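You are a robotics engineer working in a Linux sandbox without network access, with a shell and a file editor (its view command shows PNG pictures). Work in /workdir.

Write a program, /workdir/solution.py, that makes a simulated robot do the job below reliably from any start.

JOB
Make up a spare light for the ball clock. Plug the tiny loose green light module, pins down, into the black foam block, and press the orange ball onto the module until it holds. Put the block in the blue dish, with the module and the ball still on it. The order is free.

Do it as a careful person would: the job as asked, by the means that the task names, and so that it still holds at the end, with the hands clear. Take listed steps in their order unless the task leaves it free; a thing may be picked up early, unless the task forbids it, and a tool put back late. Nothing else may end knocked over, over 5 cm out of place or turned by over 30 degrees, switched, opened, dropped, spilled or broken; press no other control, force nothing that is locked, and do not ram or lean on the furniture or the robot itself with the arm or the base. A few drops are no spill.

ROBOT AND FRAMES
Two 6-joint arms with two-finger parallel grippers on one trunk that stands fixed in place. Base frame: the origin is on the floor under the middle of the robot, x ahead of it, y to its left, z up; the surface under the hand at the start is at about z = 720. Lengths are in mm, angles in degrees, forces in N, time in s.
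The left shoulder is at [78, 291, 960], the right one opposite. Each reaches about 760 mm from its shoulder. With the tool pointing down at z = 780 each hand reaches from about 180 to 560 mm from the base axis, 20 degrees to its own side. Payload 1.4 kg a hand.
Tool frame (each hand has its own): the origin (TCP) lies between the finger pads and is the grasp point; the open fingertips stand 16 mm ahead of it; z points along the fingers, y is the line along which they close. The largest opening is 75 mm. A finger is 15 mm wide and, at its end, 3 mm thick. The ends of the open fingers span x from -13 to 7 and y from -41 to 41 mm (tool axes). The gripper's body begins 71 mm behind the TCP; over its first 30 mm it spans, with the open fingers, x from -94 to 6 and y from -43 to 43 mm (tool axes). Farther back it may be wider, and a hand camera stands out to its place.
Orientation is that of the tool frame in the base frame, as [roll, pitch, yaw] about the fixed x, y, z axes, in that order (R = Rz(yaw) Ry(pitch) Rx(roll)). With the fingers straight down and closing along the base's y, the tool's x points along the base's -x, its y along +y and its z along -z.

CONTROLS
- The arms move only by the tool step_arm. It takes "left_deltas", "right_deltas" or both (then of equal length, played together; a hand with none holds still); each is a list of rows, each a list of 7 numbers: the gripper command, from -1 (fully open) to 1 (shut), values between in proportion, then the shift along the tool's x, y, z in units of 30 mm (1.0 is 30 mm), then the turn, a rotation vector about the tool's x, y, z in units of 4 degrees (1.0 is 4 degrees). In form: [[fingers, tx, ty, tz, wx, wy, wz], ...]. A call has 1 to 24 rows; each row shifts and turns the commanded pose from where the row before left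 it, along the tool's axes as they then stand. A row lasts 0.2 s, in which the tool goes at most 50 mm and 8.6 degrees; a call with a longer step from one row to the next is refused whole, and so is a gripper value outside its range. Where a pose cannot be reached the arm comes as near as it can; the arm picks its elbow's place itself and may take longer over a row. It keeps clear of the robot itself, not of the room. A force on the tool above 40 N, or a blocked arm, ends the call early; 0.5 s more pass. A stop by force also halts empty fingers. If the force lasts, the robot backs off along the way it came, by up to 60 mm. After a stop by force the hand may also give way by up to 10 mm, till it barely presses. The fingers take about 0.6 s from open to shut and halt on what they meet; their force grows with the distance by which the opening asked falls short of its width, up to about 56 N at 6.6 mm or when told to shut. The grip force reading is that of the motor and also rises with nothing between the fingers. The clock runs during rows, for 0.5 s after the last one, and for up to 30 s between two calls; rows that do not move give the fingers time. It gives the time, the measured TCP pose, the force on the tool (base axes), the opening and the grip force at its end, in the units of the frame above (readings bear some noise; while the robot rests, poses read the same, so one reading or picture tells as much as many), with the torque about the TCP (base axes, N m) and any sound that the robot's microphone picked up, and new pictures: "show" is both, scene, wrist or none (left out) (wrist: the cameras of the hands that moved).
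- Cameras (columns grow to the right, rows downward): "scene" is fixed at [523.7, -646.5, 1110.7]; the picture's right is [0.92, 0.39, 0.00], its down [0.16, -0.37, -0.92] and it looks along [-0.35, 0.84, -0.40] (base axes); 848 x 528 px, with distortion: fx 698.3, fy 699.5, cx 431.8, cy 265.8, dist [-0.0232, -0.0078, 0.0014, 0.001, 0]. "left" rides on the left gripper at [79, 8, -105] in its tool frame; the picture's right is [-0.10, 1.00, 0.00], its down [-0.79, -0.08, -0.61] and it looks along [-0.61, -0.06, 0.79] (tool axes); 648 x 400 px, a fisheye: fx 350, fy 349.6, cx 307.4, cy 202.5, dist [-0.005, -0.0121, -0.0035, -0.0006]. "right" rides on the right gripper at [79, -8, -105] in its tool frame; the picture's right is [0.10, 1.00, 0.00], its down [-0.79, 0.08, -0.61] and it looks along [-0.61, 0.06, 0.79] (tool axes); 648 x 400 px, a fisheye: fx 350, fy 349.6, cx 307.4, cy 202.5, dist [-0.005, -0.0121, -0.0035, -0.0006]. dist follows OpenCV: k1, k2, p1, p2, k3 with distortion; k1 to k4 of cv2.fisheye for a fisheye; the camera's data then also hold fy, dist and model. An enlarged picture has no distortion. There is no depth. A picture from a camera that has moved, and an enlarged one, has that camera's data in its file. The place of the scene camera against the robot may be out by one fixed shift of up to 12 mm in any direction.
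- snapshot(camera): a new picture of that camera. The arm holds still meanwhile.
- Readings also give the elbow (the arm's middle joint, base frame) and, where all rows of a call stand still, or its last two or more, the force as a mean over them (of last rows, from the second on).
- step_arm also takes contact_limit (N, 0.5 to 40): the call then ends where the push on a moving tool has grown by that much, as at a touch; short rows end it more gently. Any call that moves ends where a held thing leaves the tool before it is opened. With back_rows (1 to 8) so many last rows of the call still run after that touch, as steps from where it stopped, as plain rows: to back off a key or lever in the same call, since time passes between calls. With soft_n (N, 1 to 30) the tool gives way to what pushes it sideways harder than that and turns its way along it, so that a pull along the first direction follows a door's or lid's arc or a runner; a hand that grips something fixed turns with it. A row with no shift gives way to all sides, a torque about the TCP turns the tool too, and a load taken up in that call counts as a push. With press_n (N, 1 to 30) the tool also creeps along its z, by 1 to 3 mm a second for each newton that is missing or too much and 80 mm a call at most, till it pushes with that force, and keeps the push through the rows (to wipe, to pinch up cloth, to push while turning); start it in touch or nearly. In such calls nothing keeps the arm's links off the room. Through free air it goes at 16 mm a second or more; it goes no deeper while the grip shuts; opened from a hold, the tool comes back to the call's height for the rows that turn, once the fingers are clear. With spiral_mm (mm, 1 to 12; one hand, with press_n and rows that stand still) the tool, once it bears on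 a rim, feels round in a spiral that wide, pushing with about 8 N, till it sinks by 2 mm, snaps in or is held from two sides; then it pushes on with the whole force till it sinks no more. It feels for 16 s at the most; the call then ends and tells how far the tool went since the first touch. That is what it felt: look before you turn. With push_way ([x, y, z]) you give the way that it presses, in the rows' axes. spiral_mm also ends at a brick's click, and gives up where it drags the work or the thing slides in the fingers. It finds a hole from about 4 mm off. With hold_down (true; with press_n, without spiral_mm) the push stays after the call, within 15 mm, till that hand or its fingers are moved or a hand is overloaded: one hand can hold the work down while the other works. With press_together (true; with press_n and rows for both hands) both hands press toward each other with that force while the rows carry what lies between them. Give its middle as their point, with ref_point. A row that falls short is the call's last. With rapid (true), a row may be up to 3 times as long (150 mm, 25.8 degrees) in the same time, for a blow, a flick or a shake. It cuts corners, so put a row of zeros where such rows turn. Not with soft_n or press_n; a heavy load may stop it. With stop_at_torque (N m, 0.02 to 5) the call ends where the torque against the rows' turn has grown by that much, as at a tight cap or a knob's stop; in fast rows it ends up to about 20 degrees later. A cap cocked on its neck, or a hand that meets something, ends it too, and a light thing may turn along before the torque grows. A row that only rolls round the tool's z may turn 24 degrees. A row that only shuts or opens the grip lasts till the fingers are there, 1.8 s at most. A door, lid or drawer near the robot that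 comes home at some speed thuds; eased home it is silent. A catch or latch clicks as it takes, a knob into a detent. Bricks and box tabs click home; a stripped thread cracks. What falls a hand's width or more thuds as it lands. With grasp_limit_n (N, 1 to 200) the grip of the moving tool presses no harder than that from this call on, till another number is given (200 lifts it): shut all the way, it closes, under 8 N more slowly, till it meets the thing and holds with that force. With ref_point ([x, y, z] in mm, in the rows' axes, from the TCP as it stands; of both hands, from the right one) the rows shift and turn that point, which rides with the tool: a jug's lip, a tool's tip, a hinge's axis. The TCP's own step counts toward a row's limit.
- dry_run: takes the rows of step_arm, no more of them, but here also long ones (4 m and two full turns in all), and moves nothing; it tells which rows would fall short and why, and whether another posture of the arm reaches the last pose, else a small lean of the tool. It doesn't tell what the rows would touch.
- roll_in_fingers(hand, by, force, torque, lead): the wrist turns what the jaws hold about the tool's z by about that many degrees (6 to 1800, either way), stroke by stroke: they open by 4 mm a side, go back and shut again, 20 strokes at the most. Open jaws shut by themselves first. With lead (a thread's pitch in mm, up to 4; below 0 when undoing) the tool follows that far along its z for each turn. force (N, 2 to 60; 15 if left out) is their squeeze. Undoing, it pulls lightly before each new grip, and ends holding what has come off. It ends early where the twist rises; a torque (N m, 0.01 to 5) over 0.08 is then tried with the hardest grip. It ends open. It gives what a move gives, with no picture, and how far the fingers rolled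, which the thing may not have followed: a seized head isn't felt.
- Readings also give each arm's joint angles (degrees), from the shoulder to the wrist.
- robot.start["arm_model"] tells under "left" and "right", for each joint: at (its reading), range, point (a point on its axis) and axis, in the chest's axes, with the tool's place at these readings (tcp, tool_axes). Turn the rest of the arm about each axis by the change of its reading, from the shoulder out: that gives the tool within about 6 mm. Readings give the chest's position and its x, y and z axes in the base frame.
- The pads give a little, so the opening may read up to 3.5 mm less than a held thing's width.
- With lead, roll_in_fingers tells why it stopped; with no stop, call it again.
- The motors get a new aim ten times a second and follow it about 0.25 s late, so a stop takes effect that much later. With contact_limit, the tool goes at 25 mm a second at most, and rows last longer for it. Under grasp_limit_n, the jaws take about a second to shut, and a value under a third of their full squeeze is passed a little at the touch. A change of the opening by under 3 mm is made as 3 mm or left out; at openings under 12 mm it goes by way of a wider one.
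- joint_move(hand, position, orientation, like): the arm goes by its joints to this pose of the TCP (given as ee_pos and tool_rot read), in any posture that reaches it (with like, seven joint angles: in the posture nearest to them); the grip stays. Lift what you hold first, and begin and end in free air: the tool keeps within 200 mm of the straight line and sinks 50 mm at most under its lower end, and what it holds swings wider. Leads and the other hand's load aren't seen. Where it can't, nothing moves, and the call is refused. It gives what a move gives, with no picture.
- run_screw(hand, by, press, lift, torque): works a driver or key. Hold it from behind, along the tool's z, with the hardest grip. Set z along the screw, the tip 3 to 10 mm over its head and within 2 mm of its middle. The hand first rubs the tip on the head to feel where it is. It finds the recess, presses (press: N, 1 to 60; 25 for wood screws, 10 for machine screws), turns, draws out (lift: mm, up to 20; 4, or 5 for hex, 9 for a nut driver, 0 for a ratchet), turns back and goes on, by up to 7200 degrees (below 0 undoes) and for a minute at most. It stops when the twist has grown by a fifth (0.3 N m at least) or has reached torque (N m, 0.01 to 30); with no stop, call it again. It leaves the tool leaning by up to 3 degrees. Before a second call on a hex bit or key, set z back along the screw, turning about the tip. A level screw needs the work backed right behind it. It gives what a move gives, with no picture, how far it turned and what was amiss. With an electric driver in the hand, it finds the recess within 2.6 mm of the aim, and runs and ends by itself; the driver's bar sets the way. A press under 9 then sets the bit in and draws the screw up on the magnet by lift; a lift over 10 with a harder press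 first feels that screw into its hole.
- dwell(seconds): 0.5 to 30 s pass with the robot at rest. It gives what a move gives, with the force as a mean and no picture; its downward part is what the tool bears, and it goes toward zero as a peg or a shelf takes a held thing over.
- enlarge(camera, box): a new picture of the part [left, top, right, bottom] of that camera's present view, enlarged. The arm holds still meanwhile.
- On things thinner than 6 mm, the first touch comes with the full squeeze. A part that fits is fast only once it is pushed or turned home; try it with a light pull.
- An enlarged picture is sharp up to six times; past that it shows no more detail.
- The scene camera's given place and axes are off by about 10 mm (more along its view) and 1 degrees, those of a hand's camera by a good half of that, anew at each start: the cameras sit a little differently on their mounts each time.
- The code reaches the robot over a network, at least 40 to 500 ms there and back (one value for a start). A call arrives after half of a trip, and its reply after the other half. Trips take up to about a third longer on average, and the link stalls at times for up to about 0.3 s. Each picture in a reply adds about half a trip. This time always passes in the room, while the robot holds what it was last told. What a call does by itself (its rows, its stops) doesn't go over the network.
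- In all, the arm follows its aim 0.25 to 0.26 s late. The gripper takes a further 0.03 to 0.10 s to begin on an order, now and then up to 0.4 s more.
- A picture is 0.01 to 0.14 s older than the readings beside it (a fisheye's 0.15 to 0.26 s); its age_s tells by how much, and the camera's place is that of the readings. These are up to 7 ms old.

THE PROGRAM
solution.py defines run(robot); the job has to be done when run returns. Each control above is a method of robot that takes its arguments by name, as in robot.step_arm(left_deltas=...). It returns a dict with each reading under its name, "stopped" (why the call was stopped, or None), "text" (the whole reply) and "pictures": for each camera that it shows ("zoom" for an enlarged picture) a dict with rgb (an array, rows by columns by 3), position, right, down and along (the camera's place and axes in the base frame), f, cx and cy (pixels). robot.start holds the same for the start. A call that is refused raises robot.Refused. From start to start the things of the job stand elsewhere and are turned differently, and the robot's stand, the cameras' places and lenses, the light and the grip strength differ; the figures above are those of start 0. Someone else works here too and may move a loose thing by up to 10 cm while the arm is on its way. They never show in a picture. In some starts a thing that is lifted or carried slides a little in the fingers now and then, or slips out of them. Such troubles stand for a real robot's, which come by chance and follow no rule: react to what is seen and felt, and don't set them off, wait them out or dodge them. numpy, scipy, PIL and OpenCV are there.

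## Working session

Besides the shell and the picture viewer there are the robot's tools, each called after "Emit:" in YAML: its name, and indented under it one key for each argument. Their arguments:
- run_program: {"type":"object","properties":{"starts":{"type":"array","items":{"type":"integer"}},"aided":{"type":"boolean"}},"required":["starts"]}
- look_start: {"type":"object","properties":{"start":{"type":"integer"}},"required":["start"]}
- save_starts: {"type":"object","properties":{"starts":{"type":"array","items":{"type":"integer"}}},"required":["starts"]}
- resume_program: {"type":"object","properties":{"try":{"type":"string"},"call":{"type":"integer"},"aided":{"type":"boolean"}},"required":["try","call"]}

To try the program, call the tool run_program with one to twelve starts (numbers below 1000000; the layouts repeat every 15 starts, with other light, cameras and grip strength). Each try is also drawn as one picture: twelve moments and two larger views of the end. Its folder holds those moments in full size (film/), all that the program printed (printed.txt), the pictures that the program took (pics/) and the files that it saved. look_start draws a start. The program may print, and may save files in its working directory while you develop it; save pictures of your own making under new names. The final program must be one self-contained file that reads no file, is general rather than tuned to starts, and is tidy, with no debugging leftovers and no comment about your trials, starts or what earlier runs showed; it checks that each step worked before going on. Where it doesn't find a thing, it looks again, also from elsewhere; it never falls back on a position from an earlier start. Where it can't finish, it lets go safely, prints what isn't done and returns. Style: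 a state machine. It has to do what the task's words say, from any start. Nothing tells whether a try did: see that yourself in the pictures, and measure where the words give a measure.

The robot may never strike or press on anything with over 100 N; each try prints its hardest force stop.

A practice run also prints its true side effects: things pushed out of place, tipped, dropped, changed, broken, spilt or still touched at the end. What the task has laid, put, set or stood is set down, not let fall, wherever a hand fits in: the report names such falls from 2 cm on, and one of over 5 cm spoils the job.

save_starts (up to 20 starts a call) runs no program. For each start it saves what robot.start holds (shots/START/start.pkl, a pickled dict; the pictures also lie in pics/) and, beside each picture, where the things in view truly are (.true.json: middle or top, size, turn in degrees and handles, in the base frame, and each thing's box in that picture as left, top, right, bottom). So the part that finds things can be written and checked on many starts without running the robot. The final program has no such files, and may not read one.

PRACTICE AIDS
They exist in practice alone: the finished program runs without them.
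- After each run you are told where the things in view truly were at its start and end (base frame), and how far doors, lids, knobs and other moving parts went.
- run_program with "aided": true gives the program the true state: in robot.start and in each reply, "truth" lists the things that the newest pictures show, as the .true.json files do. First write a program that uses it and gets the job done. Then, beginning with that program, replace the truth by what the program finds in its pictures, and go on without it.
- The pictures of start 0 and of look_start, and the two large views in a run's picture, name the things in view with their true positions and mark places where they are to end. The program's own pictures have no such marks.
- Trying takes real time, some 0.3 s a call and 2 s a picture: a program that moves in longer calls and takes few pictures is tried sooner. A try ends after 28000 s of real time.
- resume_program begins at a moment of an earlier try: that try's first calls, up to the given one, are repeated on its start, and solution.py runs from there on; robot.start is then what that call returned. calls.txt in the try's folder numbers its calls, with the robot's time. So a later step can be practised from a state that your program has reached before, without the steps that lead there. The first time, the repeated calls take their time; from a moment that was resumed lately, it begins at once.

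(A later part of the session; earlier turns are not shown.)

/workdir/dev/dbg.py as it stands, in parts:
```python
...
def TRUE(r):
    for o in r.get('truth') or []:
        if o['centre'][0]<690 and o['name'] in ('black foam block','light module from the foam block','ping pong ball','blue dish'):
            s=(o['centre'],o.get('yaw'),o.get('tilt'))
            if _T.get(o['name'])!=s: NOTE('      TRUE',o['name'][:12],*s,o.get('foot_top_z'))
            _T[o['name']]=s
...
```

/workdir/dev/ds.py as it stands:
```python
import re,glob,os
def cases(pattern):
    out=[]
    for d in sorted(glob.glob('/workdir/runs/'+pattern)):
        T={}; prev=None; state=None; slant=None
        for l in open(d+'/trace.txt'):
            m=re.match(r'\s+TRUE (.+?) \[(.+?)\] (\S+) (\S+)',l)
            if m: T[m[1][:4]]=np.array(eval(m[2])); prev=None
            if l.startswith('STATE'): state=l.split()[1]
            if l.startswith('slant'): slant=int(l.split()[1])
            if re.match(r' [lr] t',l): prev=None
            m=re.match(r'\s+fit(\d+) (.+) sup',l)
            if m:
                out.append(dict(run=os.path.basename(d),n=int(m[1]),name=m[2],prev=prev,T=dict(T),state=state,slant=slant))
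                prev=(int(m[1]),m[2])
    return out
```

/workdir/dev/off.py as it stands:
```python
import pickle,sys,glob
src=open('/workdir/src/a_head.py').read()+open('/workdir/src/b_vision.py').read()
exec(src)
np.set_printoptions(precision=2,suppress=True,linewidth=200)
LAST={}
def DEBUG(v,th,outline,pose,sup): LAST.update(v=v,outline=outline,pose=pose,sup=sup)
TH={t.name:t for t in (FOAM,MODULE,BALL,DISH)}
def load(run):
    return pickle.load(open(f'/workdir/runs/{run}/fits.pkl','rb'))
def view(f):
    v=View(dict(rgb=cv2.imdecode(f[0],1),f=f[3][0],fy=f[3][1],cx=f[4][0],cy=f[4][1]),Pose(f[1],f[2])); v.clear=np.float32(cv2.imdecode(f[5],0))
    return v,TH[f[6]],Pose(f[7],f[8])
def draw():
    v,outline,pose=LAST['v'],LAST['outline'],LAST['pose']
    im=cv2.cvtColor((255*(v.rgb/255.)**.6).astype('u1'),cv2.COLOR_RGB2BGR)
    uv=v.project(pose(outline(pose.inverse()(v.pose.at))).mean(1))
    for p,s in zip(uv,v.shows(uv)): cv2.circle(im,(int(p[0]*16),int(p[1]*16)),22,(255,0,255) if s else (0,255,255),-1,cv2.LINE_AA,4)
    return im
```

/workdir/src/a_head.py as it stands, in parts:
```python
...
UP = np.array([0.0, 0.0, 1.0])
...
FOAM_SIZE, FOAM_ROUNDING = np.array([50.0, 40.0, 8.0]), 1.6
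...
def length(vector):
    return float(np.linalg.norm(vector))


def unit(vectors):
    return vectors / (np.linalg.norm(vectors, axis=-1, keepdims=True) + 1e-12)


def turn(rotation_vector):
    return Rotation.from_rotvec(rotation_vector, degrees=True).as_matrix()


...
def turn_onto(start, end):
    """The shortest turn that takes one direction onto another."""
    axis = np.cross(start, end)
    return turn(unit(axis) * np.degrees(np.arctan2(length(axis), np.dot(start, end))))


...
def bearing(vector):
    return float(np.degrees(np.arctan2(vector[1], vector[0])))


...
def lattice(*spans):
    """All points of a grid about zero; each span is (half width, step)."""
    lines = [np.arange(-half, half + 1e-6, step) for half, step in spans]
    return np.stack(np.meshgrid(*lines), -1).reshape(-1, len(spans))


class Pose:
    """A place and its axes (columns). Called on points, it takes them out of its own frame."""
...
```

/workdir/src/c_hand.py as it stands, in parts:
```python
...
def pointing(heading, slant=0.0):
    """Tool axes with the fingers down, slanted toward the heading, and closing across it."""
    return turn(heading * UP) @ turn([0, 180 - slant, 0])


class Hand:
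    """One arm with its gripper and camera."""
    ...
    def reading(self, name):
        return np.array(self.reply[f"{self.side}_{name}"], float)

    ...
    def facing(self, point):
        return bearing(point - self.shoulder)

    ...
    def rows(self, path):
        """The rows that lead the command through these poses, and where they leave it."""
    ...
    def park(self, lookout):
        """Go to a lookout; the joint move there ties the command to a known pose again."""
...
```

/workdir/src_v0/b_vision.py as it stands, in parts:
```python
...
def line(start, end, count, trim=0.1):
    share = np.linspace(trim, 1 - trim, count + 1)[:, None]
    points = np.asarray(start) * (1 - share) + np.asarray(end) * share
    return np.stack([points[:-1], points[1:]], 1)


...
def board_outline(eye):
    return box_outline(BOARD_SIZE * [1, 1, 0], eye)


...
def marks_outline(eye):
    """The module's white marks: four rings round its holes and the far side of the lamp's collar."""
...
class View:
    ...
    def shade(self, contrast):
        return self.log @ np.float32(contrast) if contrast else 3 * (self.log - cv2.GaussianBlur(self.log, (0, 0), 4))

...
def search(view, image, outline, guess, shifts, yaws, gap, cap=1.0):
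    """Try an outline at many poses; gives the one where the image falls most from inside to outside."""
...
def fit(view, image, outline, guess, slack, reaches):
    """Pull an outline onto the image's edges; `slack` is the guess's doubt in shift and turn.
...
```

View /workdir/dev/a.png

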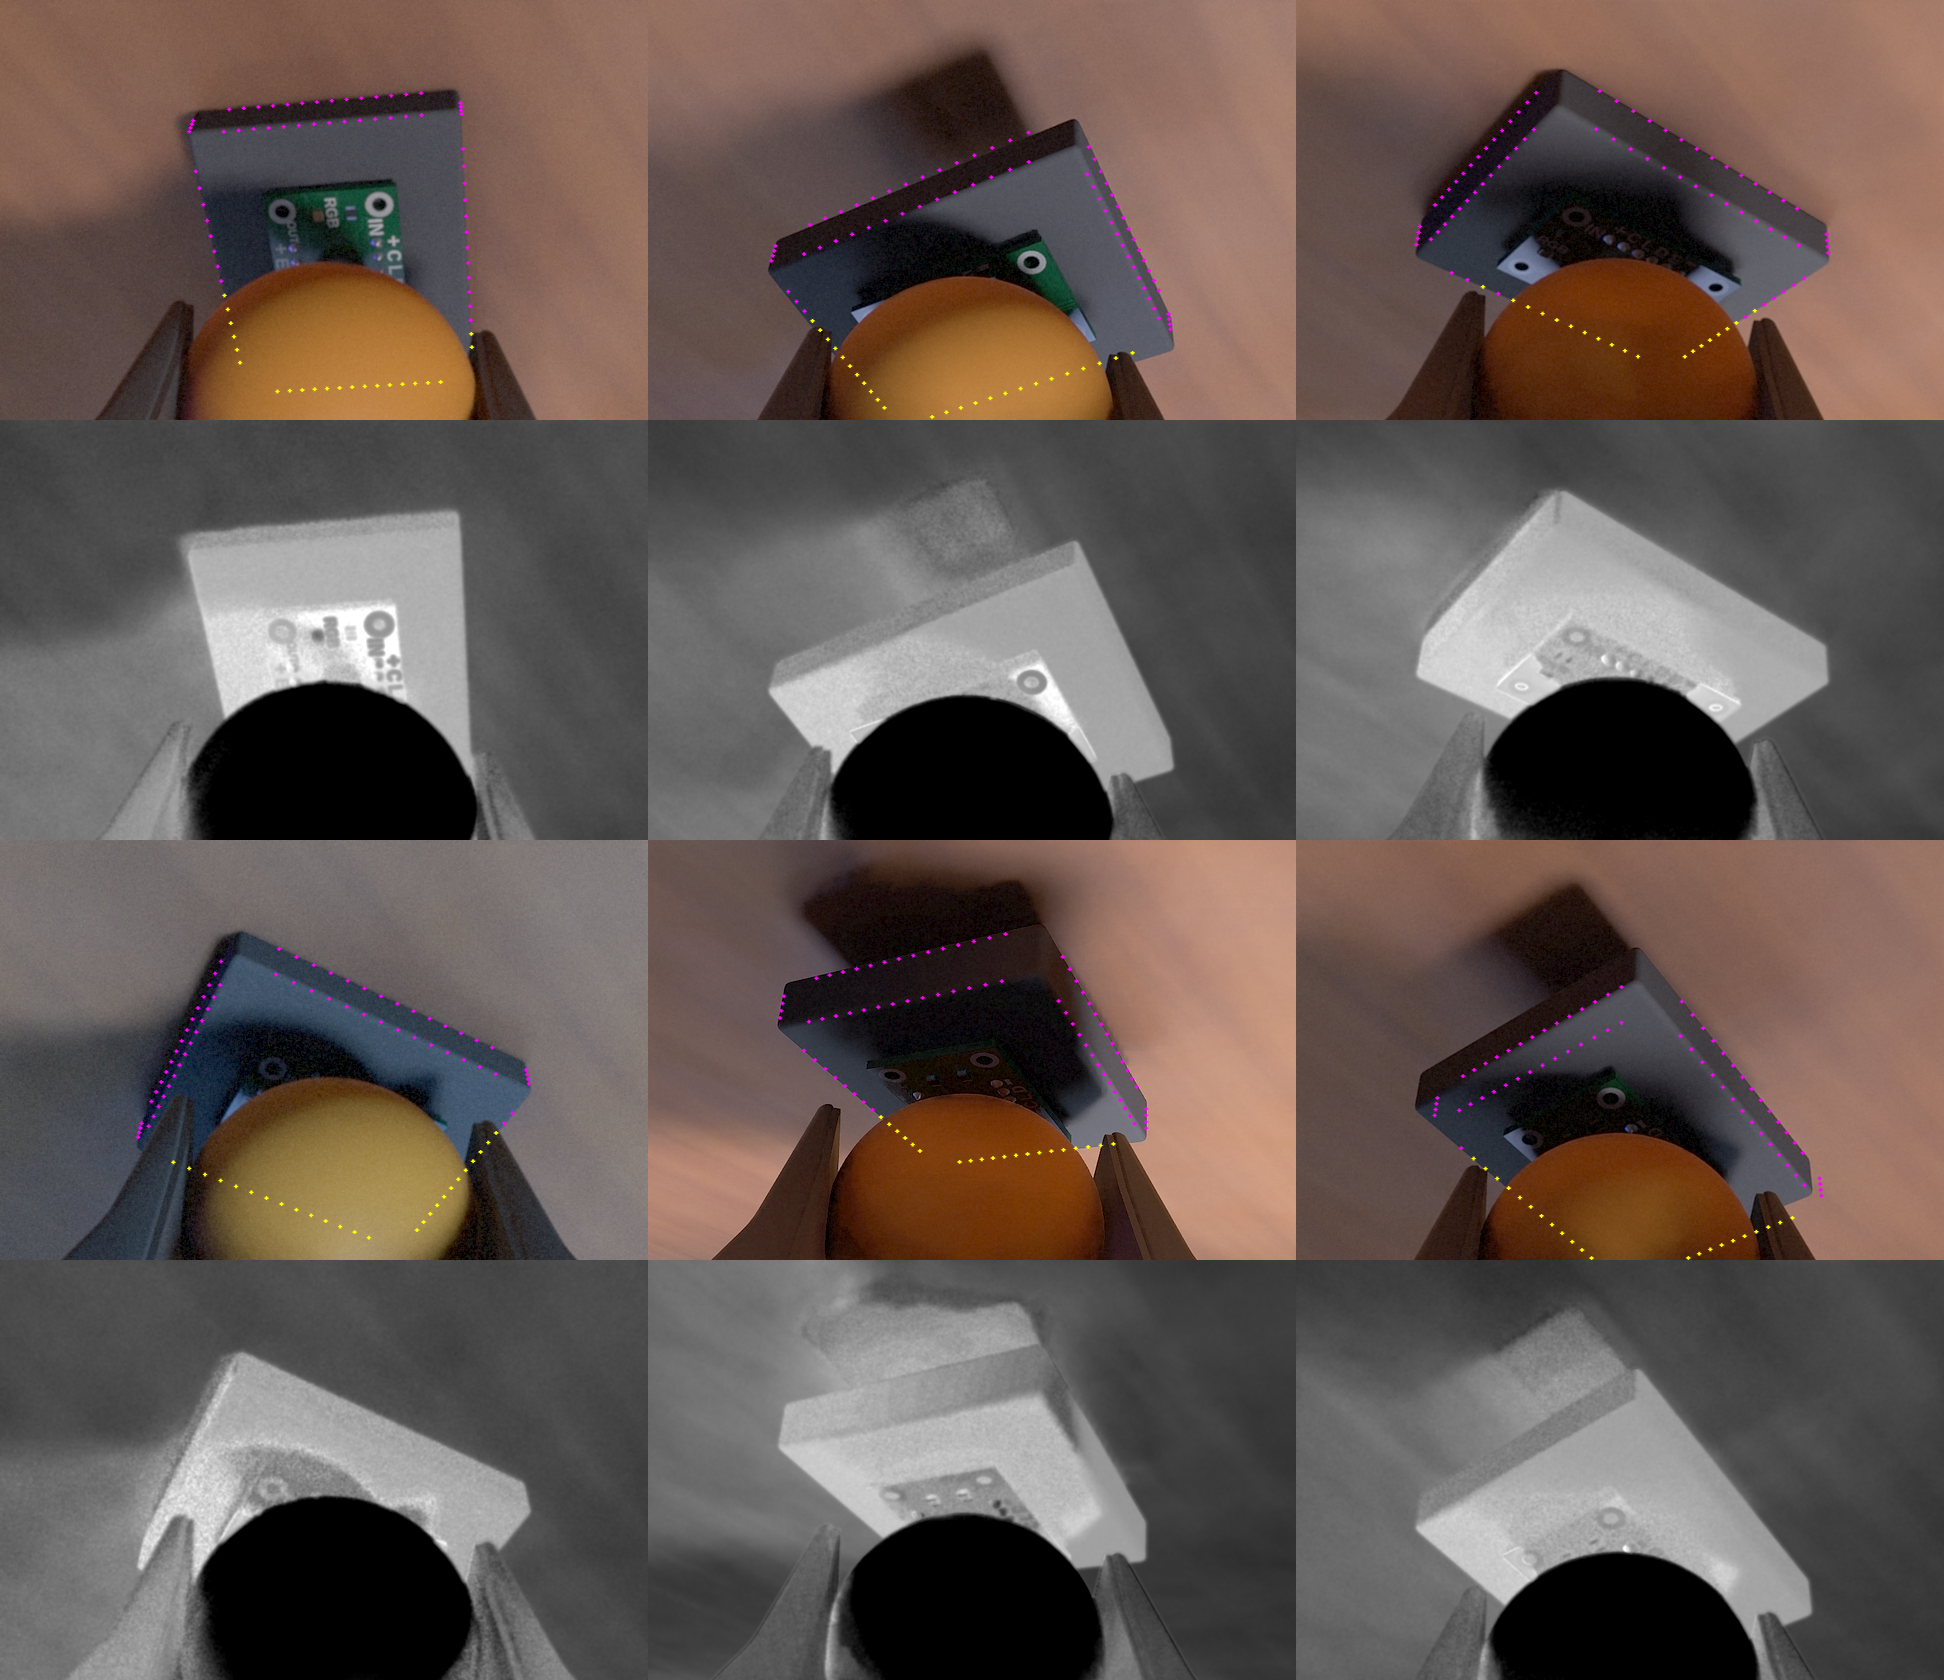

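```bash
cd /workdir && cat > dev/t5.py <<'E'
exec(open('/workdir/dev/off.py').read()); exec(open('/workdir/dev/ds.py').read())
import dataclasses,time
def sil(eye):
    r=FOAM_ROUNDING; core=FOAM_SIZE-2*r
    corners=np.array([[1,1,0],[1,-1,0],[-1,-1,0],[-1,1,0],[1,1,0]])*core/2
    pts=[]
    for s,e in zip(corners[:-1],corners[1:]):
        drop=(r+core[2]*(np.dot(eye-s,s+e)>0))*UP
        pts+=[s-drop,e-drop]
    sides=[]
    for a,b in zip(pts,pts[1:]+pts[:1]):
        if length(b-a)<1: continue
        o=r*unit(np.cross(eye-a,b-a)); sides.append(line(a+o,b+o,14 if length(b-a)>10 else 4,.04))
    return np.concatenate(sides)
def withmod(eye):
    e=eye-3.1*UP
    return np.concatenate([sil(eye),board_outline(e)[::2]+3.1*UP,marks_outline(e)[:96:2]+3.1*UP])
def meas(view,guess,contrast,outline,grain=1.0,cap=.5,gap=1.1,span=18):
    image=view.shade(contrast)
    across = turn_onto(UP, unit(view.pose.at - guess.at)).T
    shifts = lattice((span, grain), (span, grain), (12, 4)) @ across
    guess, _ = search(view, image, outline, guess, shifts, np.arange(-3, 4, 3), gap, cap)
    pose, support = fit(view, image, outline, guess, np.array([9,9,9,.4,.4,9]), grain * np.array([1.8, 1.2, 0.7, 0.45]))
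    DEBUG(view, None, outline, pose, support)
V={'sil.85':dict(contrast=(-1,0,.85),outline=sil),
   'any':dict(contrast=(),outline=sil),
   'any.7':dict(contrast=(),outline=sil,gap=.7),
   'anymod':dict(contrast=(),outline=withmod,gap=.7),
   }
def run(V):
  C=[c for c,r in pickle.load(open('/workdir/dev/t3.pkl','rb'))]
  res=[]; cache={}; rng=np.random.default_rng(0)
  for c in C:
    if c['run'] not in cache: cache={c['run']:load(c['run'])}
    F=cache[c['run']]; v,th,p=view(F[c['n']-1]); held=F[c['prev'][0]-1][7]
    ball=c['prev'][1]=='ball'
    tg=c['T']['ping' if ball else 'ligh']-c['T']['blac']-(4 if ball else 5)*UP
    R=turn(bearing(held-v.pose.at)*UP); row={}
    g=Pose(held-tg+rng.normal(0,2,3),turn((p.yaw+rng.normal(0,1))*UP))
    for k,kw in V.items():
        if 'mod' in k and not ball: continue
        meas(v,g,**kw)
        row[k]=np.append((held-LAST['pose'].at-tg)@R,LAST['sup'])
    res.append((c,row))
  pickle.dump(res,open('/workdir/dev/t5.pkl','wb'))
  for nm in ('light module','ball'):
    for k in V:
        E=np.array([r[k] for c,r in res if c['prev'][1]==nm and k in r])
        if not len(E): continue
        med=np.median(E,0)
        print(nm,k,len(E),'med',med,'mad',1.48*np.median(abs(E-med),0),'std',E.std(0),'bad',(np.linalg.norm((E-med)[:,:2],axis=1)>2).sum(),'minsup',E[:,3].min().round(2))
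if __name__=='__main__': run(V)
E
time python dev/t5.py
```

```text
light module sil.85 58 med [-0.13  0.    0.15  1.  ] mad [0.4  0.24 0.54 0.  ] std [0.43 0.31 0.44 0.03] bad 0 minsup 0.84
light module any 58 med [-0.12 -0.01  0.15  0.98] mad [0.49 0.24 0.5  0.03] std [1.07 0.31 0.68 0.08] bad 7 minsup 0.72
light module any.7 58 med [-0.11  0.02  0.15  0.98] mad [0.49 0.24 0.5  0.03] std [1.07 0.31 0.74 0.07] bad 8 minsup 0.73
ball sil.85 120 med [ 0.51 -0.   -0.59  0.9 ] mad [0.7  0.49 0.63 0.09] std [1.78 0.75 0.98 0.1 ] bad 15 minsup 0.51
ball any 120 med [ 0.45 -0.03 -0.6   0.9 ] mad [1.55 0.6  0.98 0.11] std [2.9  0.87 3.53 0.1 ] bad 36 minsup 0.61
ball any.7 120 med [ 0.53 -0.11 -0.7   0.92] mad [1.25 0.56 0.86 0.12] std [2.35 0.85 2.59 0.1 ] bad 29 minsup 0.52
ball anymod 120 med [ 0.87  0.06 -0.47  0.69] mad [1.48 0.78 1.46 0.21] std [5.13 2.79 6.14 0.15] bad 49 minsup 0.42
real	1m27.229s
user	1m32.670s
sys	0m4.384s
```

```bash
cd /workdir && cat > dev/t6.py <<'E'
__name__='x'
exec(open('/workdir/dev/t5.py').read())
res=pickle.load(open('/workdir/dev/t5.pkl','rb'))
k=sys.argv[1]
sel=[(c,r) for c,r in res if c['prev'][1]=='ball' and length(r[k][:2]-[.5,0])>1.6]
ims=[]
for c,r in sel:
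    print(c['run'],c['n'],c['slant'],'foamz',c['T']['blac'][2],*r.values())
    F=load(c['run']); v,th,p=view(F[c['n']-1]); held=F[c['prev'][0]-1][7]; tg=c['T']['ping']-c['T']['blac']
    meas(v,Pose(held-tg+4*UP,turn(p.yaw*UP)),**V[k])
    im=draw()[:400,70:600].copy(); cv2.putText(im,f"{c['run'][4:]} {c['n']}",(5,20),0,.6,(0,255,255)); ims.append(cv2.resize(im,None,fx=.85,fy=.85,interpolation=cv2.INTER_AREA))
ims=(ims[::max(1,len(ims)//9)]+[0*ims[0]]*12)[:12]
cv2.imwrite('/workdir/dev/a.png',np.vstack([np.hstack(ims[i:i+4]) for i in (0,4,8)]))
E
python dev/t6.py sil.85
```

```text
033_start2 50 5 foamz 739.0 [ 3.22  0.35 -0.04  0.6 ] [ 3.86  0.42 -0.45  0.8 ] [-0.74 -0.34 -0.42  0.97] [-7.   -1.91 12.59  0.72]
033_start2 52 5 foamz 737.0 [ 3.45  0.84 -0.21  0.71] [ 0.1   0.26 -0.47  0.97] [-2.81 -0.2  -0.74  0.94] [ 2.18  0.57 -0.46  0.54]
033_start2 56 5 foamz 741.0 [ 4.01  0.32 -0.09  0.65] [-0.48 -0.45 -0.6   0.94] [-0.48 -0.44 -0.61  0.94] [-6.71 -1.99 12.63  0.74]
033_start2 58 5 foamz 752.0 [-1.1  -0.35  0.25  0.83] [-0.73 -0.34 -0.4   0.97] [-0.73 -0.34 -0.41  0.97] [-0.73 -0.35 -0.36  0.9 ]
034_start0 36 15 foamz 735.0 [-2.73 -1.26  0.19  0.69] [-2.6  -1.34 -0.14  0.72] [-4.67 -0.37  8.85  0.86] [14.83  7.71 -0.98  0.57]
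034_start0 38 15 foamz 729.0 [-3.33 -2.06 -0.62  0.74] [ 0.12 -0.28 -0.83  0.97] [ 0.12 -0.28 -0.83  0.97] [-3.06  0.57 10.81  0.57]
034_start0 40 15 foamz 740.0 [-3.65 -1.9  -0.6   0.67] [-0.21 -0.17 -0.85  0.95] [-0.22 -0.17 -0.83  0.97] [13.47  7.49 -0.89  0.52]
034_start0 42 15 foamz 739.0 [-3.32 -0.58  0.4   0.64] [-10.2   -1.98  11.38   0.85] [0.14 1.17 0.15 0.97] [-1.01  4.37 16.8   0.52]
034_start0 44 15 foamz 750.0 [-3.07 -2.58  0.37  0.69] [ 0.37 -0.86  0.07  0.97] [ 0.37 -0.86  0.06  0.97] [ 0.08  4.63 23.26  0.59]
034_start5 77 30 foamz 731.0 [6.31 4.04 0.34 0.51] [-0.03  0.51 -0.06  1.  ] [-0.03  0.51 -0.07  1.  ] [ 6.59 12.98  8.76  0.46]
034_start6 101 20 foamz 742.0 [-10.83  -2.74   8.1    0.76] [ 0.13 -0.19 -1.5   0.88] [-7.73  2.25  6.35  0.8 ] [-0.26 -0.2  -0.96  0.86]
034_start7 33 10 foamz 733.0 [-3.77 -1.87 -0.58  0.73] [-0.25 -0.36 -0.68  1.  ] [-0.25 -0.36 -0.68  1.  ] [ 4.91  4.93 14.58  0.46]
034_start7 35 10 foamz 730.0 [-2.85 -1.42  0.55  0.76] [0.87 0.15 0.19 1.  ] [-2.45 -1.4  -0.1   0.81] [15.73  6.96  0.01  0.46]
034_start7 37 10 foamz 740.0 [-4.42 -1.13  0.62  0.76] [-0.76  0.4   0.33  1.  ] [-3.51 -1.04 -0.93  0.78] [ 2.94  4.79 17.76  0.43]
034_start7 39 10 foamz 737.0 [-2.81 -1.37  0.57  0.7 ] [0.8  0.14 0.29 0.97] [0.8  0.14 0.28 0.97] [ 0.03  2.48 17.82  0.5 ]
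034_start8 39 25 foamz 724.0 [-1.09  0.3  -0.2   0.98] [-0.71  0.32 -0.35  1.  ] [-0.71  0.32 -0.35  1.  ] [21.14 -0.7   2.14  0.48]
034_start8 43 25 foamz 733.0 [ 3.9  -0.13 -0.02  0.76] [ 0.06 -0.13 -0.07  1.  ] [ 0.06 -0.13 -0.07  1.  ] [11.06  1.67 12.88  0.46]
```

View /workdir/dev/a.png

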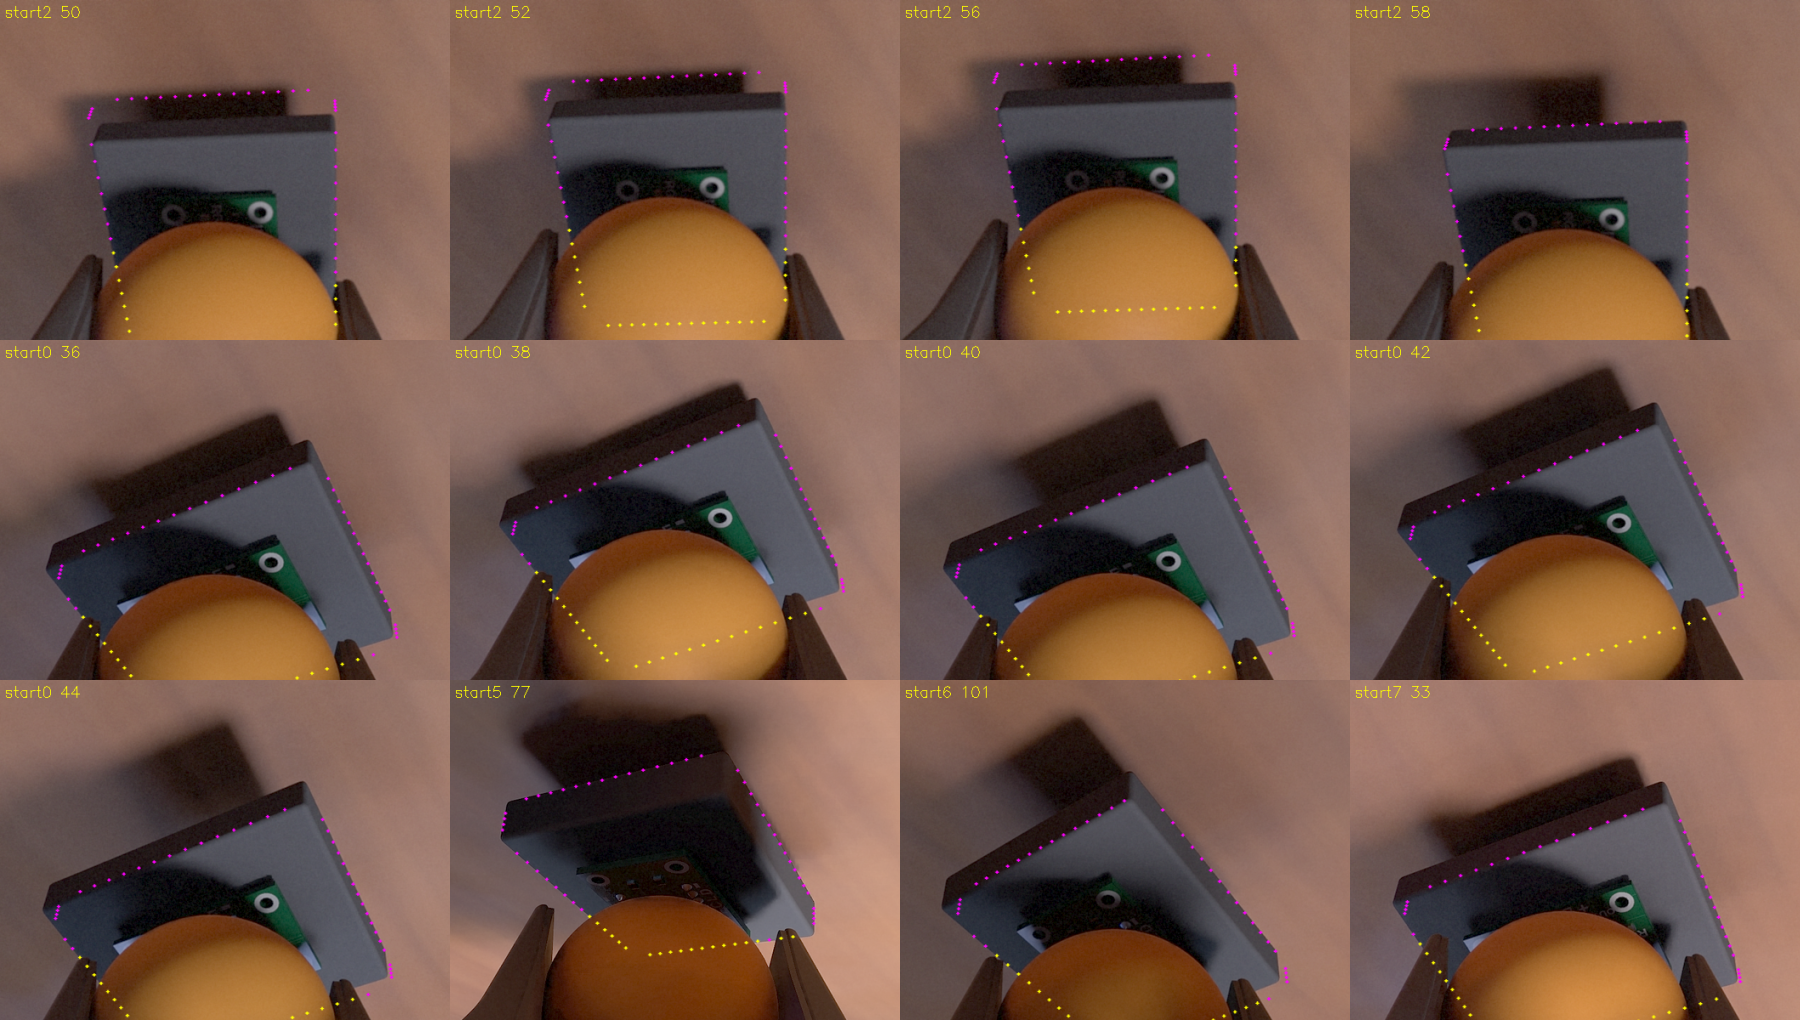

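```bash
cd /workdir && cat > dev/e8.py <<'E'
def run(robot):
    L,R=Hand(robot,'left'),Hand(robot,'right')
    R.park((300,150,900,0,0))
    for rest in ((290,180,980,-20,15),(230,290,950,-30,0),(210,340,950,0,0)):
        L.park(rest)
        print('rest',rest,L.reading('joint angles'))
        for slant,z in ((-15,750),(0,750),(0,830),(15,750),(30,750),(45,750)) if rest[0]==230 else ((0,750),(0,830),(30,750)):
            print('slant',slant,'z',z)
            for y in (-250,-150,-75,0,75,150,225):
                s=''
                for x in range(200,441,30):
                    at=np.array([x,y,z*1.]); t=robot.dry_run(**R.rows([Pose(at,pointing(R.facing(at),slant))])[0])['text']
                    s+='B' if "robot's body" in t else 'A' if 'other arm' in t else 'x' if 'fall short' in t else '.'
                print(f'{y:5d}',s,end=' |')
            print()
E
cat src/a_head.py dev/dbg.py src/b_vision.py src/c_hand.py dev/e8.py > solution.py; for s in 3 8 10 11; do echo == $s; cat runs/034_start$s/printed.txt; grep -E 'STATE|slant|spot|reach' runs/034_start$s/trace.txt | cut -c1-330 | head -22; done
```

```text
== 3
PLUG_MODULE: a pose is out of reach
PLUG_MODULE: a pose is out of reach
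PLUG_MODULE: a pose is out of reach
PLUG_MODULE: a pose is out of reach
PLUG_MODULE: a pose is out of reach
GIVE_UP
STATE SURVEY
spot [ 460.3 -114.   725.2] 238.92078632979744 [240.   30.  725.2] 26.317615687552305
STATE FETCH_FOAM
spot [ 460.3 -114.   725.2] 238.92078632979744 [240.   30.  725.2] 26.317615687552305
slant 15
slant 15
STATE SURVEY
STATE PICK_MODULE
slant 0
STATE PLUG_MODULE
 l t94.6 n4 at[234.9  38.4 767.2] lead[0. 0. 0.] Fz-1.5 w19.4 g10.1   {'left hand out of reach, approached as far as the arm can': "row 1 (row 1: the arm would meet the robot's body; short by 5.0 mm and 0.0 degrees)"}
STATE RECOVER
STATE SURVEY
STATE PICK_MODULE
slant 0
STATE PLUG_MODULE
 l t148.9 n4 at[235.2  38.2 769.6] lead[0. 0. 0.] Fz-1.1 w19.3 g11.2   {'left hand out of reach, approached as far as the arm can': "row 1 (row 1: the arm would meet the robot's body; short by 4.0 mm and 0.0 degrees)"}
STATE RECOVER
STATE SURVEY
STATE PICK_MODULE
slant 0
STATE PLUG_MODULE
== 8
PLUG_MODULE: stopped in row 4 (left hand): the held thing left the tool; the commanded pose is now the measured one
PLUG_MODULE: a pose is out of reach
DONE
STATE SURVEY
spot [449.6  49.6 724.8] 87.0801015847658 [360.   30.  724.8] 9.17221658639446
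STATE FETCH_FOAM
spot [449.6  49.6 724.8] 87.0801015847658 [360.   30.  724.8] 9.17221658639446
slant 5
STATE SURVEY
STATE PICK_MODULE
slant 0
STATE PLUG_MODULE
STATE RECOVER
STATE SURVEY
STATE PICK_MODULE
slant 0
STATE PLUG_MODULE
 l t155.4 n5 at[333.4   3.3 784.5] lead[0. 0. 0.] Fz-0.8 w19.4 g11.9   {'left hand out of reach, approached as far as the arm can': 'row 3 (row 3: the arm would meet the other arm; short by 3.0 mm and 0.0 degrees)'}
STATE RECOVER
STATE SURVEY
STATE PICK_MODULE
slant 0
STATE PLUG_MODULE
STATE SURVEY
STATE PICK_BALL
== 10
PRESS_BALL: a pose is out of reach
SURVEY: the ball is not in sight
PICK_BALL: the ball is out of reach
PICK_BALL: the hand cannot get to the ball
PICK_BALL: the ball is not in sight
GIVE_UP
STATE SURVEY
spot [524.2 111.7 728.9] 170.53295678878771 [240.  110.  728.9] 28.419547220103812
STATE FETCH_FOAM
spot [524.2 111.7 728.9] 170.53295678878771 [240.  110.  728.9] 28.419547220103812
slant 15
STATE SURVEY
STATE PICK_MODULE
slant 0
slant 0
STATE PLUG_MODULE
STATE SURVEY
STATE PICK_BALL
slant 45
slant 45
STATE PRESS_BALL
 r t161.3 n24 at[245.8 112.7 746. ] lead[0. 0. 0.] Fz4.2 w38.9 g21.2   {'right hand out of reach, approached as far as the arm can': "row 7 (row 7: the arm would meet the robot's body; short by 1.0 mm and 7.0 degrees)"}
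STATE RECOVER
STATE SURVEY
STATE RECOVER
STATE SURVEY
STATE PICK_BALL
slant 45
== 11
PUT_IN_DISH: a pose is out of reach
RECOVER: a pose is out of reach
RECOVER: a pose is out of reach
RECOVER: a pose is out of reach
RECOVER: a pose is out of reach
GIVE_UP
STATE SURVEY
spot [449.5 111.4 729.1] 116.58580592509543 [360.   30.  729.1] 12.103109952008843
STATE FETCH_FOAM
spot [449.5 111.4 729.1] 116.58580592509543 [360.   30.  729.1] 12.103109952008843
slant 0
STATE SURVEY
STATE PICK_MODULE
slant 0
STATE PLUG_MODULE
STATE SURVEY
STATE PICK_BALL
slant 10
STATE PRESS_BALL
STATE SURVEY
STATE PICK_LIGHT
slant 5
STATE PUT_IN_DISH
 r t218.2 n10 at[356.6  43.1 790.1] lead[0. 0. 0.] Fz-1.8 w38.7 g17.8   {'right hand out of reach, approached as far as the arm can': 'row 9 (row 9: the arm would meet the other arm; short by 5.0 mm and 0.0 degrees)'}
STATE RECOVER
 r t222.3 n2 at[356.6  43.5 790.5] lead[0. 0. 0.] Fz-1.5 w38.7 g17.6   {'right hand out of reach, approached as far as the arm can': 'row 1 (row 1: the arm would meet the other arm; short by 10.0 mm and 0.0 degrees)'}
STATE RECOVER
 r t226.4 n2 at[357.   43.5 791.1] lead[0. 0. 0.] Fz-1.9 w38.7 g17.4   {'right hand out of reach, approached as far as the arm can': 'row 1 (row 1: the arm would meet the other arm; short by 9.0 mm and 0.0 degrees)'}
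```

Emit:
run_program:
  starts: [3]
  aided: true

```text
start 3: the program ran to its end; ended at 196 s after 764 calls; force stops 0; side effects: none; picture: runs/035_start3/film.png
truly, at the start (base frame, mm): black foam block middle [461.0, -111.0, 724.0], turned -136.0 degrees; light module from the foam block middle [327.0, 45.0, 724.0], turned 171.0 degrees; blue dish middle [245.0, -114.0, 731.0], turned -172.0 degrees; ping pong ball middle [530.0, -90.0, 740.0], turned -90.0 degrees; tester contact slider middle [547.0, 229.0, 745.0], slid to -0.0 (shut 0.0, open 12.0); cell tester middle [565.0, 260.0, 733.0], turned -90.0 degrees; green carrier board middle [595.0, -405.0, 757.0], turned -86.0 degrees; alkaline cell middle [518.0, 390.0, 729.0], turned -90.0 degrees; alkaline cell middle [538.0, 390.0, 729.0], turned -90.0 degrees; small cell tray middle [550.0, 390.0, 726.0], turned -90.0 degrees; rechargeable cell middle [558.0, 390.0, 729.0], turned -90.0 degrees; offcut tin middle [685.0, -295.0, 761.0], turned -84.0 degrees
truly, at the end (base frame, mm): black foam block middle [461.0, -111.0, 724.0], turned -136.0 degrees; light module from the foam block middle [327.0, 45.0, 724.0], turned 171.0 degrees; blue dish middle [245.0, -114.0, 731.0], turned -172.0 degrees; ping pong ball middle [530.0, -90.0, 740.0], turned -90.0 degrees; alkaline cell middle [518.0, 390.0, 729.0], turned -90.0 degrees; alkaline cell middle [538.0, 390.0, 729.0], turned -90.0 degrees; tester contact slider middle [547.0, 229.0, 745.0], slid to -0.0 (shut 0.0, open 12.0); small cell tray middle [550.0, 390.0, 726.0], turned -90.0 degrees; rechargeable cell middle [558.0, 390.0, 729.0], turned -90.0 degrees; green carrier board middle [595.0, -405.0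, 757.0], turned -86.0 degrees; cell tester middle [565.0, 260.0, 733.0], turned -90.0 degrees; rechargeable cell middle [578.0, 390.0, 729.0], turned -90.0 degrees; sponge middle [550.0, 505.0, 736.0]; offcut tin middle [685.0, -295.0, 761.0], turned -84.0 degrees
truly, parts that move: tester contact slider slides from 0 (shut) to 12 (open) mm: -0 at the start, -0 to -0 on the way, -0 at the end
rest (290, 180, 980, -20, 15) [ 27.5  -6.7   0.  110.2  61.6  92.2   7.5]
slant 0 z 750
 -250 BB....... | -150 BB....... |  -75 B........ |    0 B........ |   75 AAAAA.xxx |  150 AAAAAAAxx |  225 AAAAAAAxx |
slant 0 z 830
 -250 B........ | -150 ......... |  -75 ......... |    0 ........x |   75 AAAAAAxxx |  150 AAAAAAxxx |  225 AAAAAAAxx |
slant 30 z 750
 -250 BBBB..... | -150 BBBB..... |  -75 BBB...... |    0 BB....... |   75 BB....... |  150 BAAAA.... |  225 AAAAAAAAA |
rest (230, 290, 950, -30, 0) [  8.6 -12.7   0.  122.5  70.2  89.8 -21.4]
slant -15 z 750
 -250 ......... | -150 ......... |  -75 ........x |    0 ......xxx |   75 B..xxxxxx |  150 AAxxxxxxx |  225 AAxxxxxxx |
slant 0 z 750
 -250 BB....... | -150 BB....... |  -75 B........ |    0 B........ |   75 B.....xxx |  150 AAAAxxxxx |  225 AAAxxxxxx |
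slant 0 z 830
 -250 B........ | -150 ......... |  -75 ......... |    0 ........x |   75 ......xxx |  150 AAAxxxxxx |  225 AAAxxxxxx |
slant 15 z 750
 -250 BBBB..... | -150 BBB...... |  -75 BB....... |    0 B........ |   75 B........ |  150 B......xx |  225 AAAAAxxxx |
slant 30 z 750
 -250 BBBB..... | -150 BBBB..... |  -75 BBB...... |    0 BB....... |   75 BB....... |  150 B........ |  225 BAAA...xx |
slant 45 z 750
 -250 BBBBB.... | -150 BBBB..... |  -75 BBB...... |    0 BBB...... |   75 BBB...... |  150 BB....... |  225 BB....... |
rest (210, 340, 950, 0, 0) [-11.5 -16.1   0.  125.2  70.7  90.1 -11.7]
slant 0 z 750
 -250 BB....... | -150 BB....... |  -75 B........ |    0 B........ |   75 B.....xxx |  150 B..xxxxxx |  225 xxxxxxxxx |
slant 0 z 830
 -250 B........ | -150 ......... |  -75 ......... |    0 ........x |   75 ......xxx |  150 ..xxxxxxx |  225 xxxxxxxxx |
slant 30 z 750
 -250 BBBB..... | -150 BBBB..... |  -75 BBB...... |    0 BB....... |   75 BB....... |  150 B........ |  225 B......xx |
```

```bash
cd /workdir && cat > dev/moves.py <<'E'
import re,glob,sys,numpy as np
for d in sorted(sum([glob.glob('/workdir/runs/'+p) for p in sys.argv[1:]],[])):
    T={};state=None;h=None;t=0
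    for l in open(d+'/trace.txt'):
        if l.startswith('STATE'): state=l.split()[1]
        m=re.match(r' ([lr]) t(\S+) n\d+ at\[(.+?)\]',l)
        if m: ph=h; h=np.array(m[3].split(),float); t=m[2]; side=m[1]
        m=re.match(r'\s+TRUE (.+?) \[(.+?)\] (\S+) (\S+)',l)
        if m:
            p=np.array(eval(m[2])); k=m[1]
            if k in T and h is not None and np.linalg.norm(p-T[k])>4 and np.linalg.norm(p-h)>50: print(d[-12:],state,side,t,k,T[k],'->',p,'hand',h)
            T[k]=p
E
python dev/moves.py '03[34]_*'
```

```text
s/033_start1 PLUG_MODULE l 71.3 light module [339. 164. 763.] -> [329.  92. 724.] hand [320.8  63.4 777.9]
s/033_start2 PLUG_MODULE l 113.3 black foam b [378.  25. 724.] -> [372.  30. 724.] hand [367.8  26.9 814.5]
s/033_start2 PLUG_MODULE l 113.3 light module [378.  25. 732.] -> [372.  30. 732.] hand [367.8  26.9 814.5]
s/034_start0 FETCH_FOAM l 15.6 black foam b [396.  63. 724.] -> [357.  -4. 724.] hand [390.9  56.4 756.2]
s/034_start1 PLUG_MODULE l 67.7 light module [318.  38. 764.] -> [327.  30. 724.] hand [340.5  26.8 775.6]
s/034_start1 RECOVER r 404.6 black foam b [527. -43. 724.] -> [512. -51. 724.] hand [485.4 -67.8 785.2]
s/034_start1 RECOVER r 404.6 light module [527. -43. 732.] -> [512. -51. 732.] hand [485.4 -67.8 785.2]
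/034_start10 PICK_MODULE l 57.1 light module [389. 146. 724.] -> [411.  98. 724.] hand [389.5 141.  784.5]
/034_start10 RECOVER r 171.0 black foam b [244. 108. 724.] -> [281.  90. 724.] hand [557.5 -10.4 754.5]
/034_start10 RECOVER r 171.0 light module [244. 108. 732.] -> [281.  90. 732.] hand [557.5 -10.4 754.5]
/034_start10 RECOVER r 182.6 ping pong ba [586.   5. 740.] -> [618.  36. 740.] hand [581.   -6.9 729.6]
/034_start10 RECOVER r 184.8 ping pong ba [618.  36. 740.] -> [652.  34. 740.] hand [530.8 -44.9 758.7]
/034_start12 FETCH_FOAM r 13.4 black foam b [483. -21. 724.] -> [472.  32. 724.] hand [464.2 -17.3 783.9]
/034_start12 PLUG_MODULE l 111.2 black foam b [372.  12. 724.] -> [368.  17. 724.] hand [366.2  25.6 811.8]
/034_start12 PLUG_MODULE l 111.2 light module [372.  12. 732.] -> [368.  17. 732.] hand [366.2  25.6 811.8]
s/034_start3 FETCH_FOAM r 15.2 black foam b [ 461. -111.  724.] -> [415. -78. 724.] hand [ 448.2 -123.9  780.6]
s/034_start7 PLUG_MODULE l 87.1 black foam b [344.  39. 724.] -> [341.  43. 724.] hand [337.5  30.5 813.5]
s/034_start7 PLUG_MODULE l 87.1 light module [344.  39. 732.] -> [341.  43. 732.] hand [337.5  30.5 813.5]
```

```bash
cd /workdir && grep -n -A42 't161.3' runs/034_start10/trace.txt | cut -c1-140; grep 'ping' runs/034_start10/trace.txt | tail -5; ls runs/034_start10/*.jpg | tail -3;  ls runs/034_start10/pics | tail -30 | grep png
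```

```text
217: r t161.3 n24 at[245.8 112.7 746. ] lead[0. 0. 0.] Fz4.2 w38.9 g21.2   {'right hand out of reach, approached as far as the arm can': "ro
218-      TRUE black foam b [249.0, 125.0, 724.0] -80.0 0 [719.0, 728.0]
219-      TRUE light module [249.0, 125.0, 732.0] -80.0 0 [728.0, 736.0]
220-      TRUE ping pong ba [244.0, 123.0, 753.0] -50.0 11 [728.0, 777.0]
221-STATE RECOVER
222- r t163.8 n10 at[246.  112.6 746. ] lead[-0.2  0.1  0. ] Fz4.8 w38.9 g20.9   
223-      TRUE black foam b [250.0, 125.0, 724.0] -80.0 0 [719.0, 728.0]
224-      TRUE light module [250.0, 125.0, 732.0] -80.0 0 [728.0, 736.0]
225-      TRUE ping pong ba [245.0, 123.0, 753.0] -50.0 11 [728.0, 777.0]
226- r t165.6 n6 at[241.2  97.1 749.9] lead[ 5.2 16.6 25.8] Fz-1.8 w38.9 g21.0   
227-      TRUE black foam b [244.0, 108.0, 724.0] -79.0 0 [720.0, 728.0]
228-      TRUE light module [244.0, 108.0, 732.0] -79.0 0 [728.0, 736.0]
229-      TRUE ping pong ba [239.0, 108.0, 754.0] -50.0 10 [730.0, 778.0]
230- r t171.0 n24 at[557.5 -10.4 754.5] lead[ 6.9 18.  17.4] Fz1.6 w38.9 g20.9   
231-      TRUE black foam b [281.0, 90.0, 724.0] -81.0 0 [720.0, 728.0]
232-      TRUE light module [281.0, 90.0, 732.0] -81.0 0 [728.0, 736.0]
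233-      TRUE blue dish [363.0, 25.0, 731.0] 68.0 0 [720.0, 742.0]
234-      TRUE ping pong ba [560.0, -1.0, 759.0] -83.0 13 [735.0, 783.0]
235- r t172.0 n2 at[570.6 -14.2 755. ] lead[ 7.  17.4 16.8] Fz1.6 w38.9 g21.3   
236-      TRUE ping pong ba [573.0, -5.0, 759.0] -84.0 13 [735.0, 783.0]
237- r t174.1 n8 at[575.5 -12.4 734.7] lead[-0.7 16.7 -0.9] Fz5.7 w38.9 g21.4   
238-      TRUE ping pong ba [578.0, -4.0, 740.0] -84.0 15 [714.0, 766.0]
239- r t175.1 n2 at[578.   -9.1 734.3] lead[-2.5 18.1  1.1] Fz6.2 w38.9 g21.4   
240-      TRUE ping pong ba [581.0, -2.0, 740.0] -83.0 19 [713.0, 768.0]
241- r t176.3 n3 at[577.7  -7.6 734.8] lead[-0.8 21.2  7.2] Fz3.5 w38.9 g20.9   
242-      TRUE ping pong ba [582.0, -2.0, 740.0] -83.0 19 [712.0, 768.0]
243- r t177.3 n2 at[577.8  -6.8 735. ] lead[-0.4 24.  10.2] Fz3.1 w38.9 g20.9   
244-      TRUE ping pong ba [582.0, -1.0, 740.0] -83.0 19 [712.0, 768.0]
245- r t178.2 n2 at[577.4  -2.5 735.6] lead[ 0.1 22.9 11.8] Fz1.4 w38.9 g20.6   
246-      TRUE ping pong ba [581.0, 3.0, 740.0] -83.0 19 [712.0, 768.0]
247- r t180.2 n7 at[583.1  -5.  733. ] lead[ -9.8   3.7 -12.2] Fz5.6 w38.9 g21.0   
248-      TRUE ping pong ba [585.0, 5.0, 740.0] -81.0 26 [710.0, 770.0]
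249- r t181.2 n2 at[583.4  -4.7 732.6] lead[-10.7   7.8 -13.1] Fz8.0 w38.9 g21.6   
250-      TRUE ping pong ba [586.0, 5.0, 740.0] -80.0 27 [710.0, 770.0]
251- r t182.6 n3 at[581.   -6.9 729.6] lead[ -8.3  10.  -10.1] Fz7.6 w56.9 g0.0   
252-      TRUE ping pong ba [618.0, 36.0, 740.0] -10.0 157 [711.0, 769.0]
253- r t184.8 n8 at[530.8 -44.9 758.7] lead[ 4.5 17.8 24.2] Fz-1.7 w56.9 g0.1   
254-      TRUE ping pong ba [652.0, 34.0, 740.0] 33.0 96 [715.0, 764.0]
255-STATE SURVEY
256- r t187.5 n11 at[ 298.5 -152.8  944.4] lead[1.5 2.8 5.6] Fz-1.2 w56.9 g0.1   
257- r t188.3 n0 at[ 300.9 -149.3  949.5] lead[-0.9 -0.7  0.5] Fz0.1 w56.9 g0.0   
258- l t190.1 n6 at[298.7 151.3 949.6] lead[ 1.3 -1.3  0.4] Fz-1.0 w38.2 g0.0   
259- l t190.9 n0 at[298.8 151.3 949.6] lead[ 1.2 -1.3  0.4] Fz-1.2 w38.2 g0.1   
      TRUE ping pong ba [581.0, 3.0, 740.0] -83.0 19 [712.0, 768.0]
      TRUE ping pong ba [585.0, 5.0, 740.0] -81.0 26 [710.0, 770.0]
      TRUE ping pong ba [586.0, 5.0, 740.0] -80.0 27 [710.0, 770.0]
      TRUE ping pong ba [618.0, 36.0, 740.0] -10.0 157 [711.0, 769.0]
      TRUE ping pong ba [652.0, 34.0, 740.0] 33.0 96 [715.0, 764.0]
runs/034_start10/fit_039.jpg
runs/034_start10/fit_040.jpg
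runs/034_start10/fit_041.jpg
336_left.png
337_left.png
338_right.png
339_scene.png
351_left.png
352_left.png
353_right.png
354_scene.png
363_left.png
364_right.png
365_scene.png
377_left.png
378_left.png
379_right.png
380_scene.png
```

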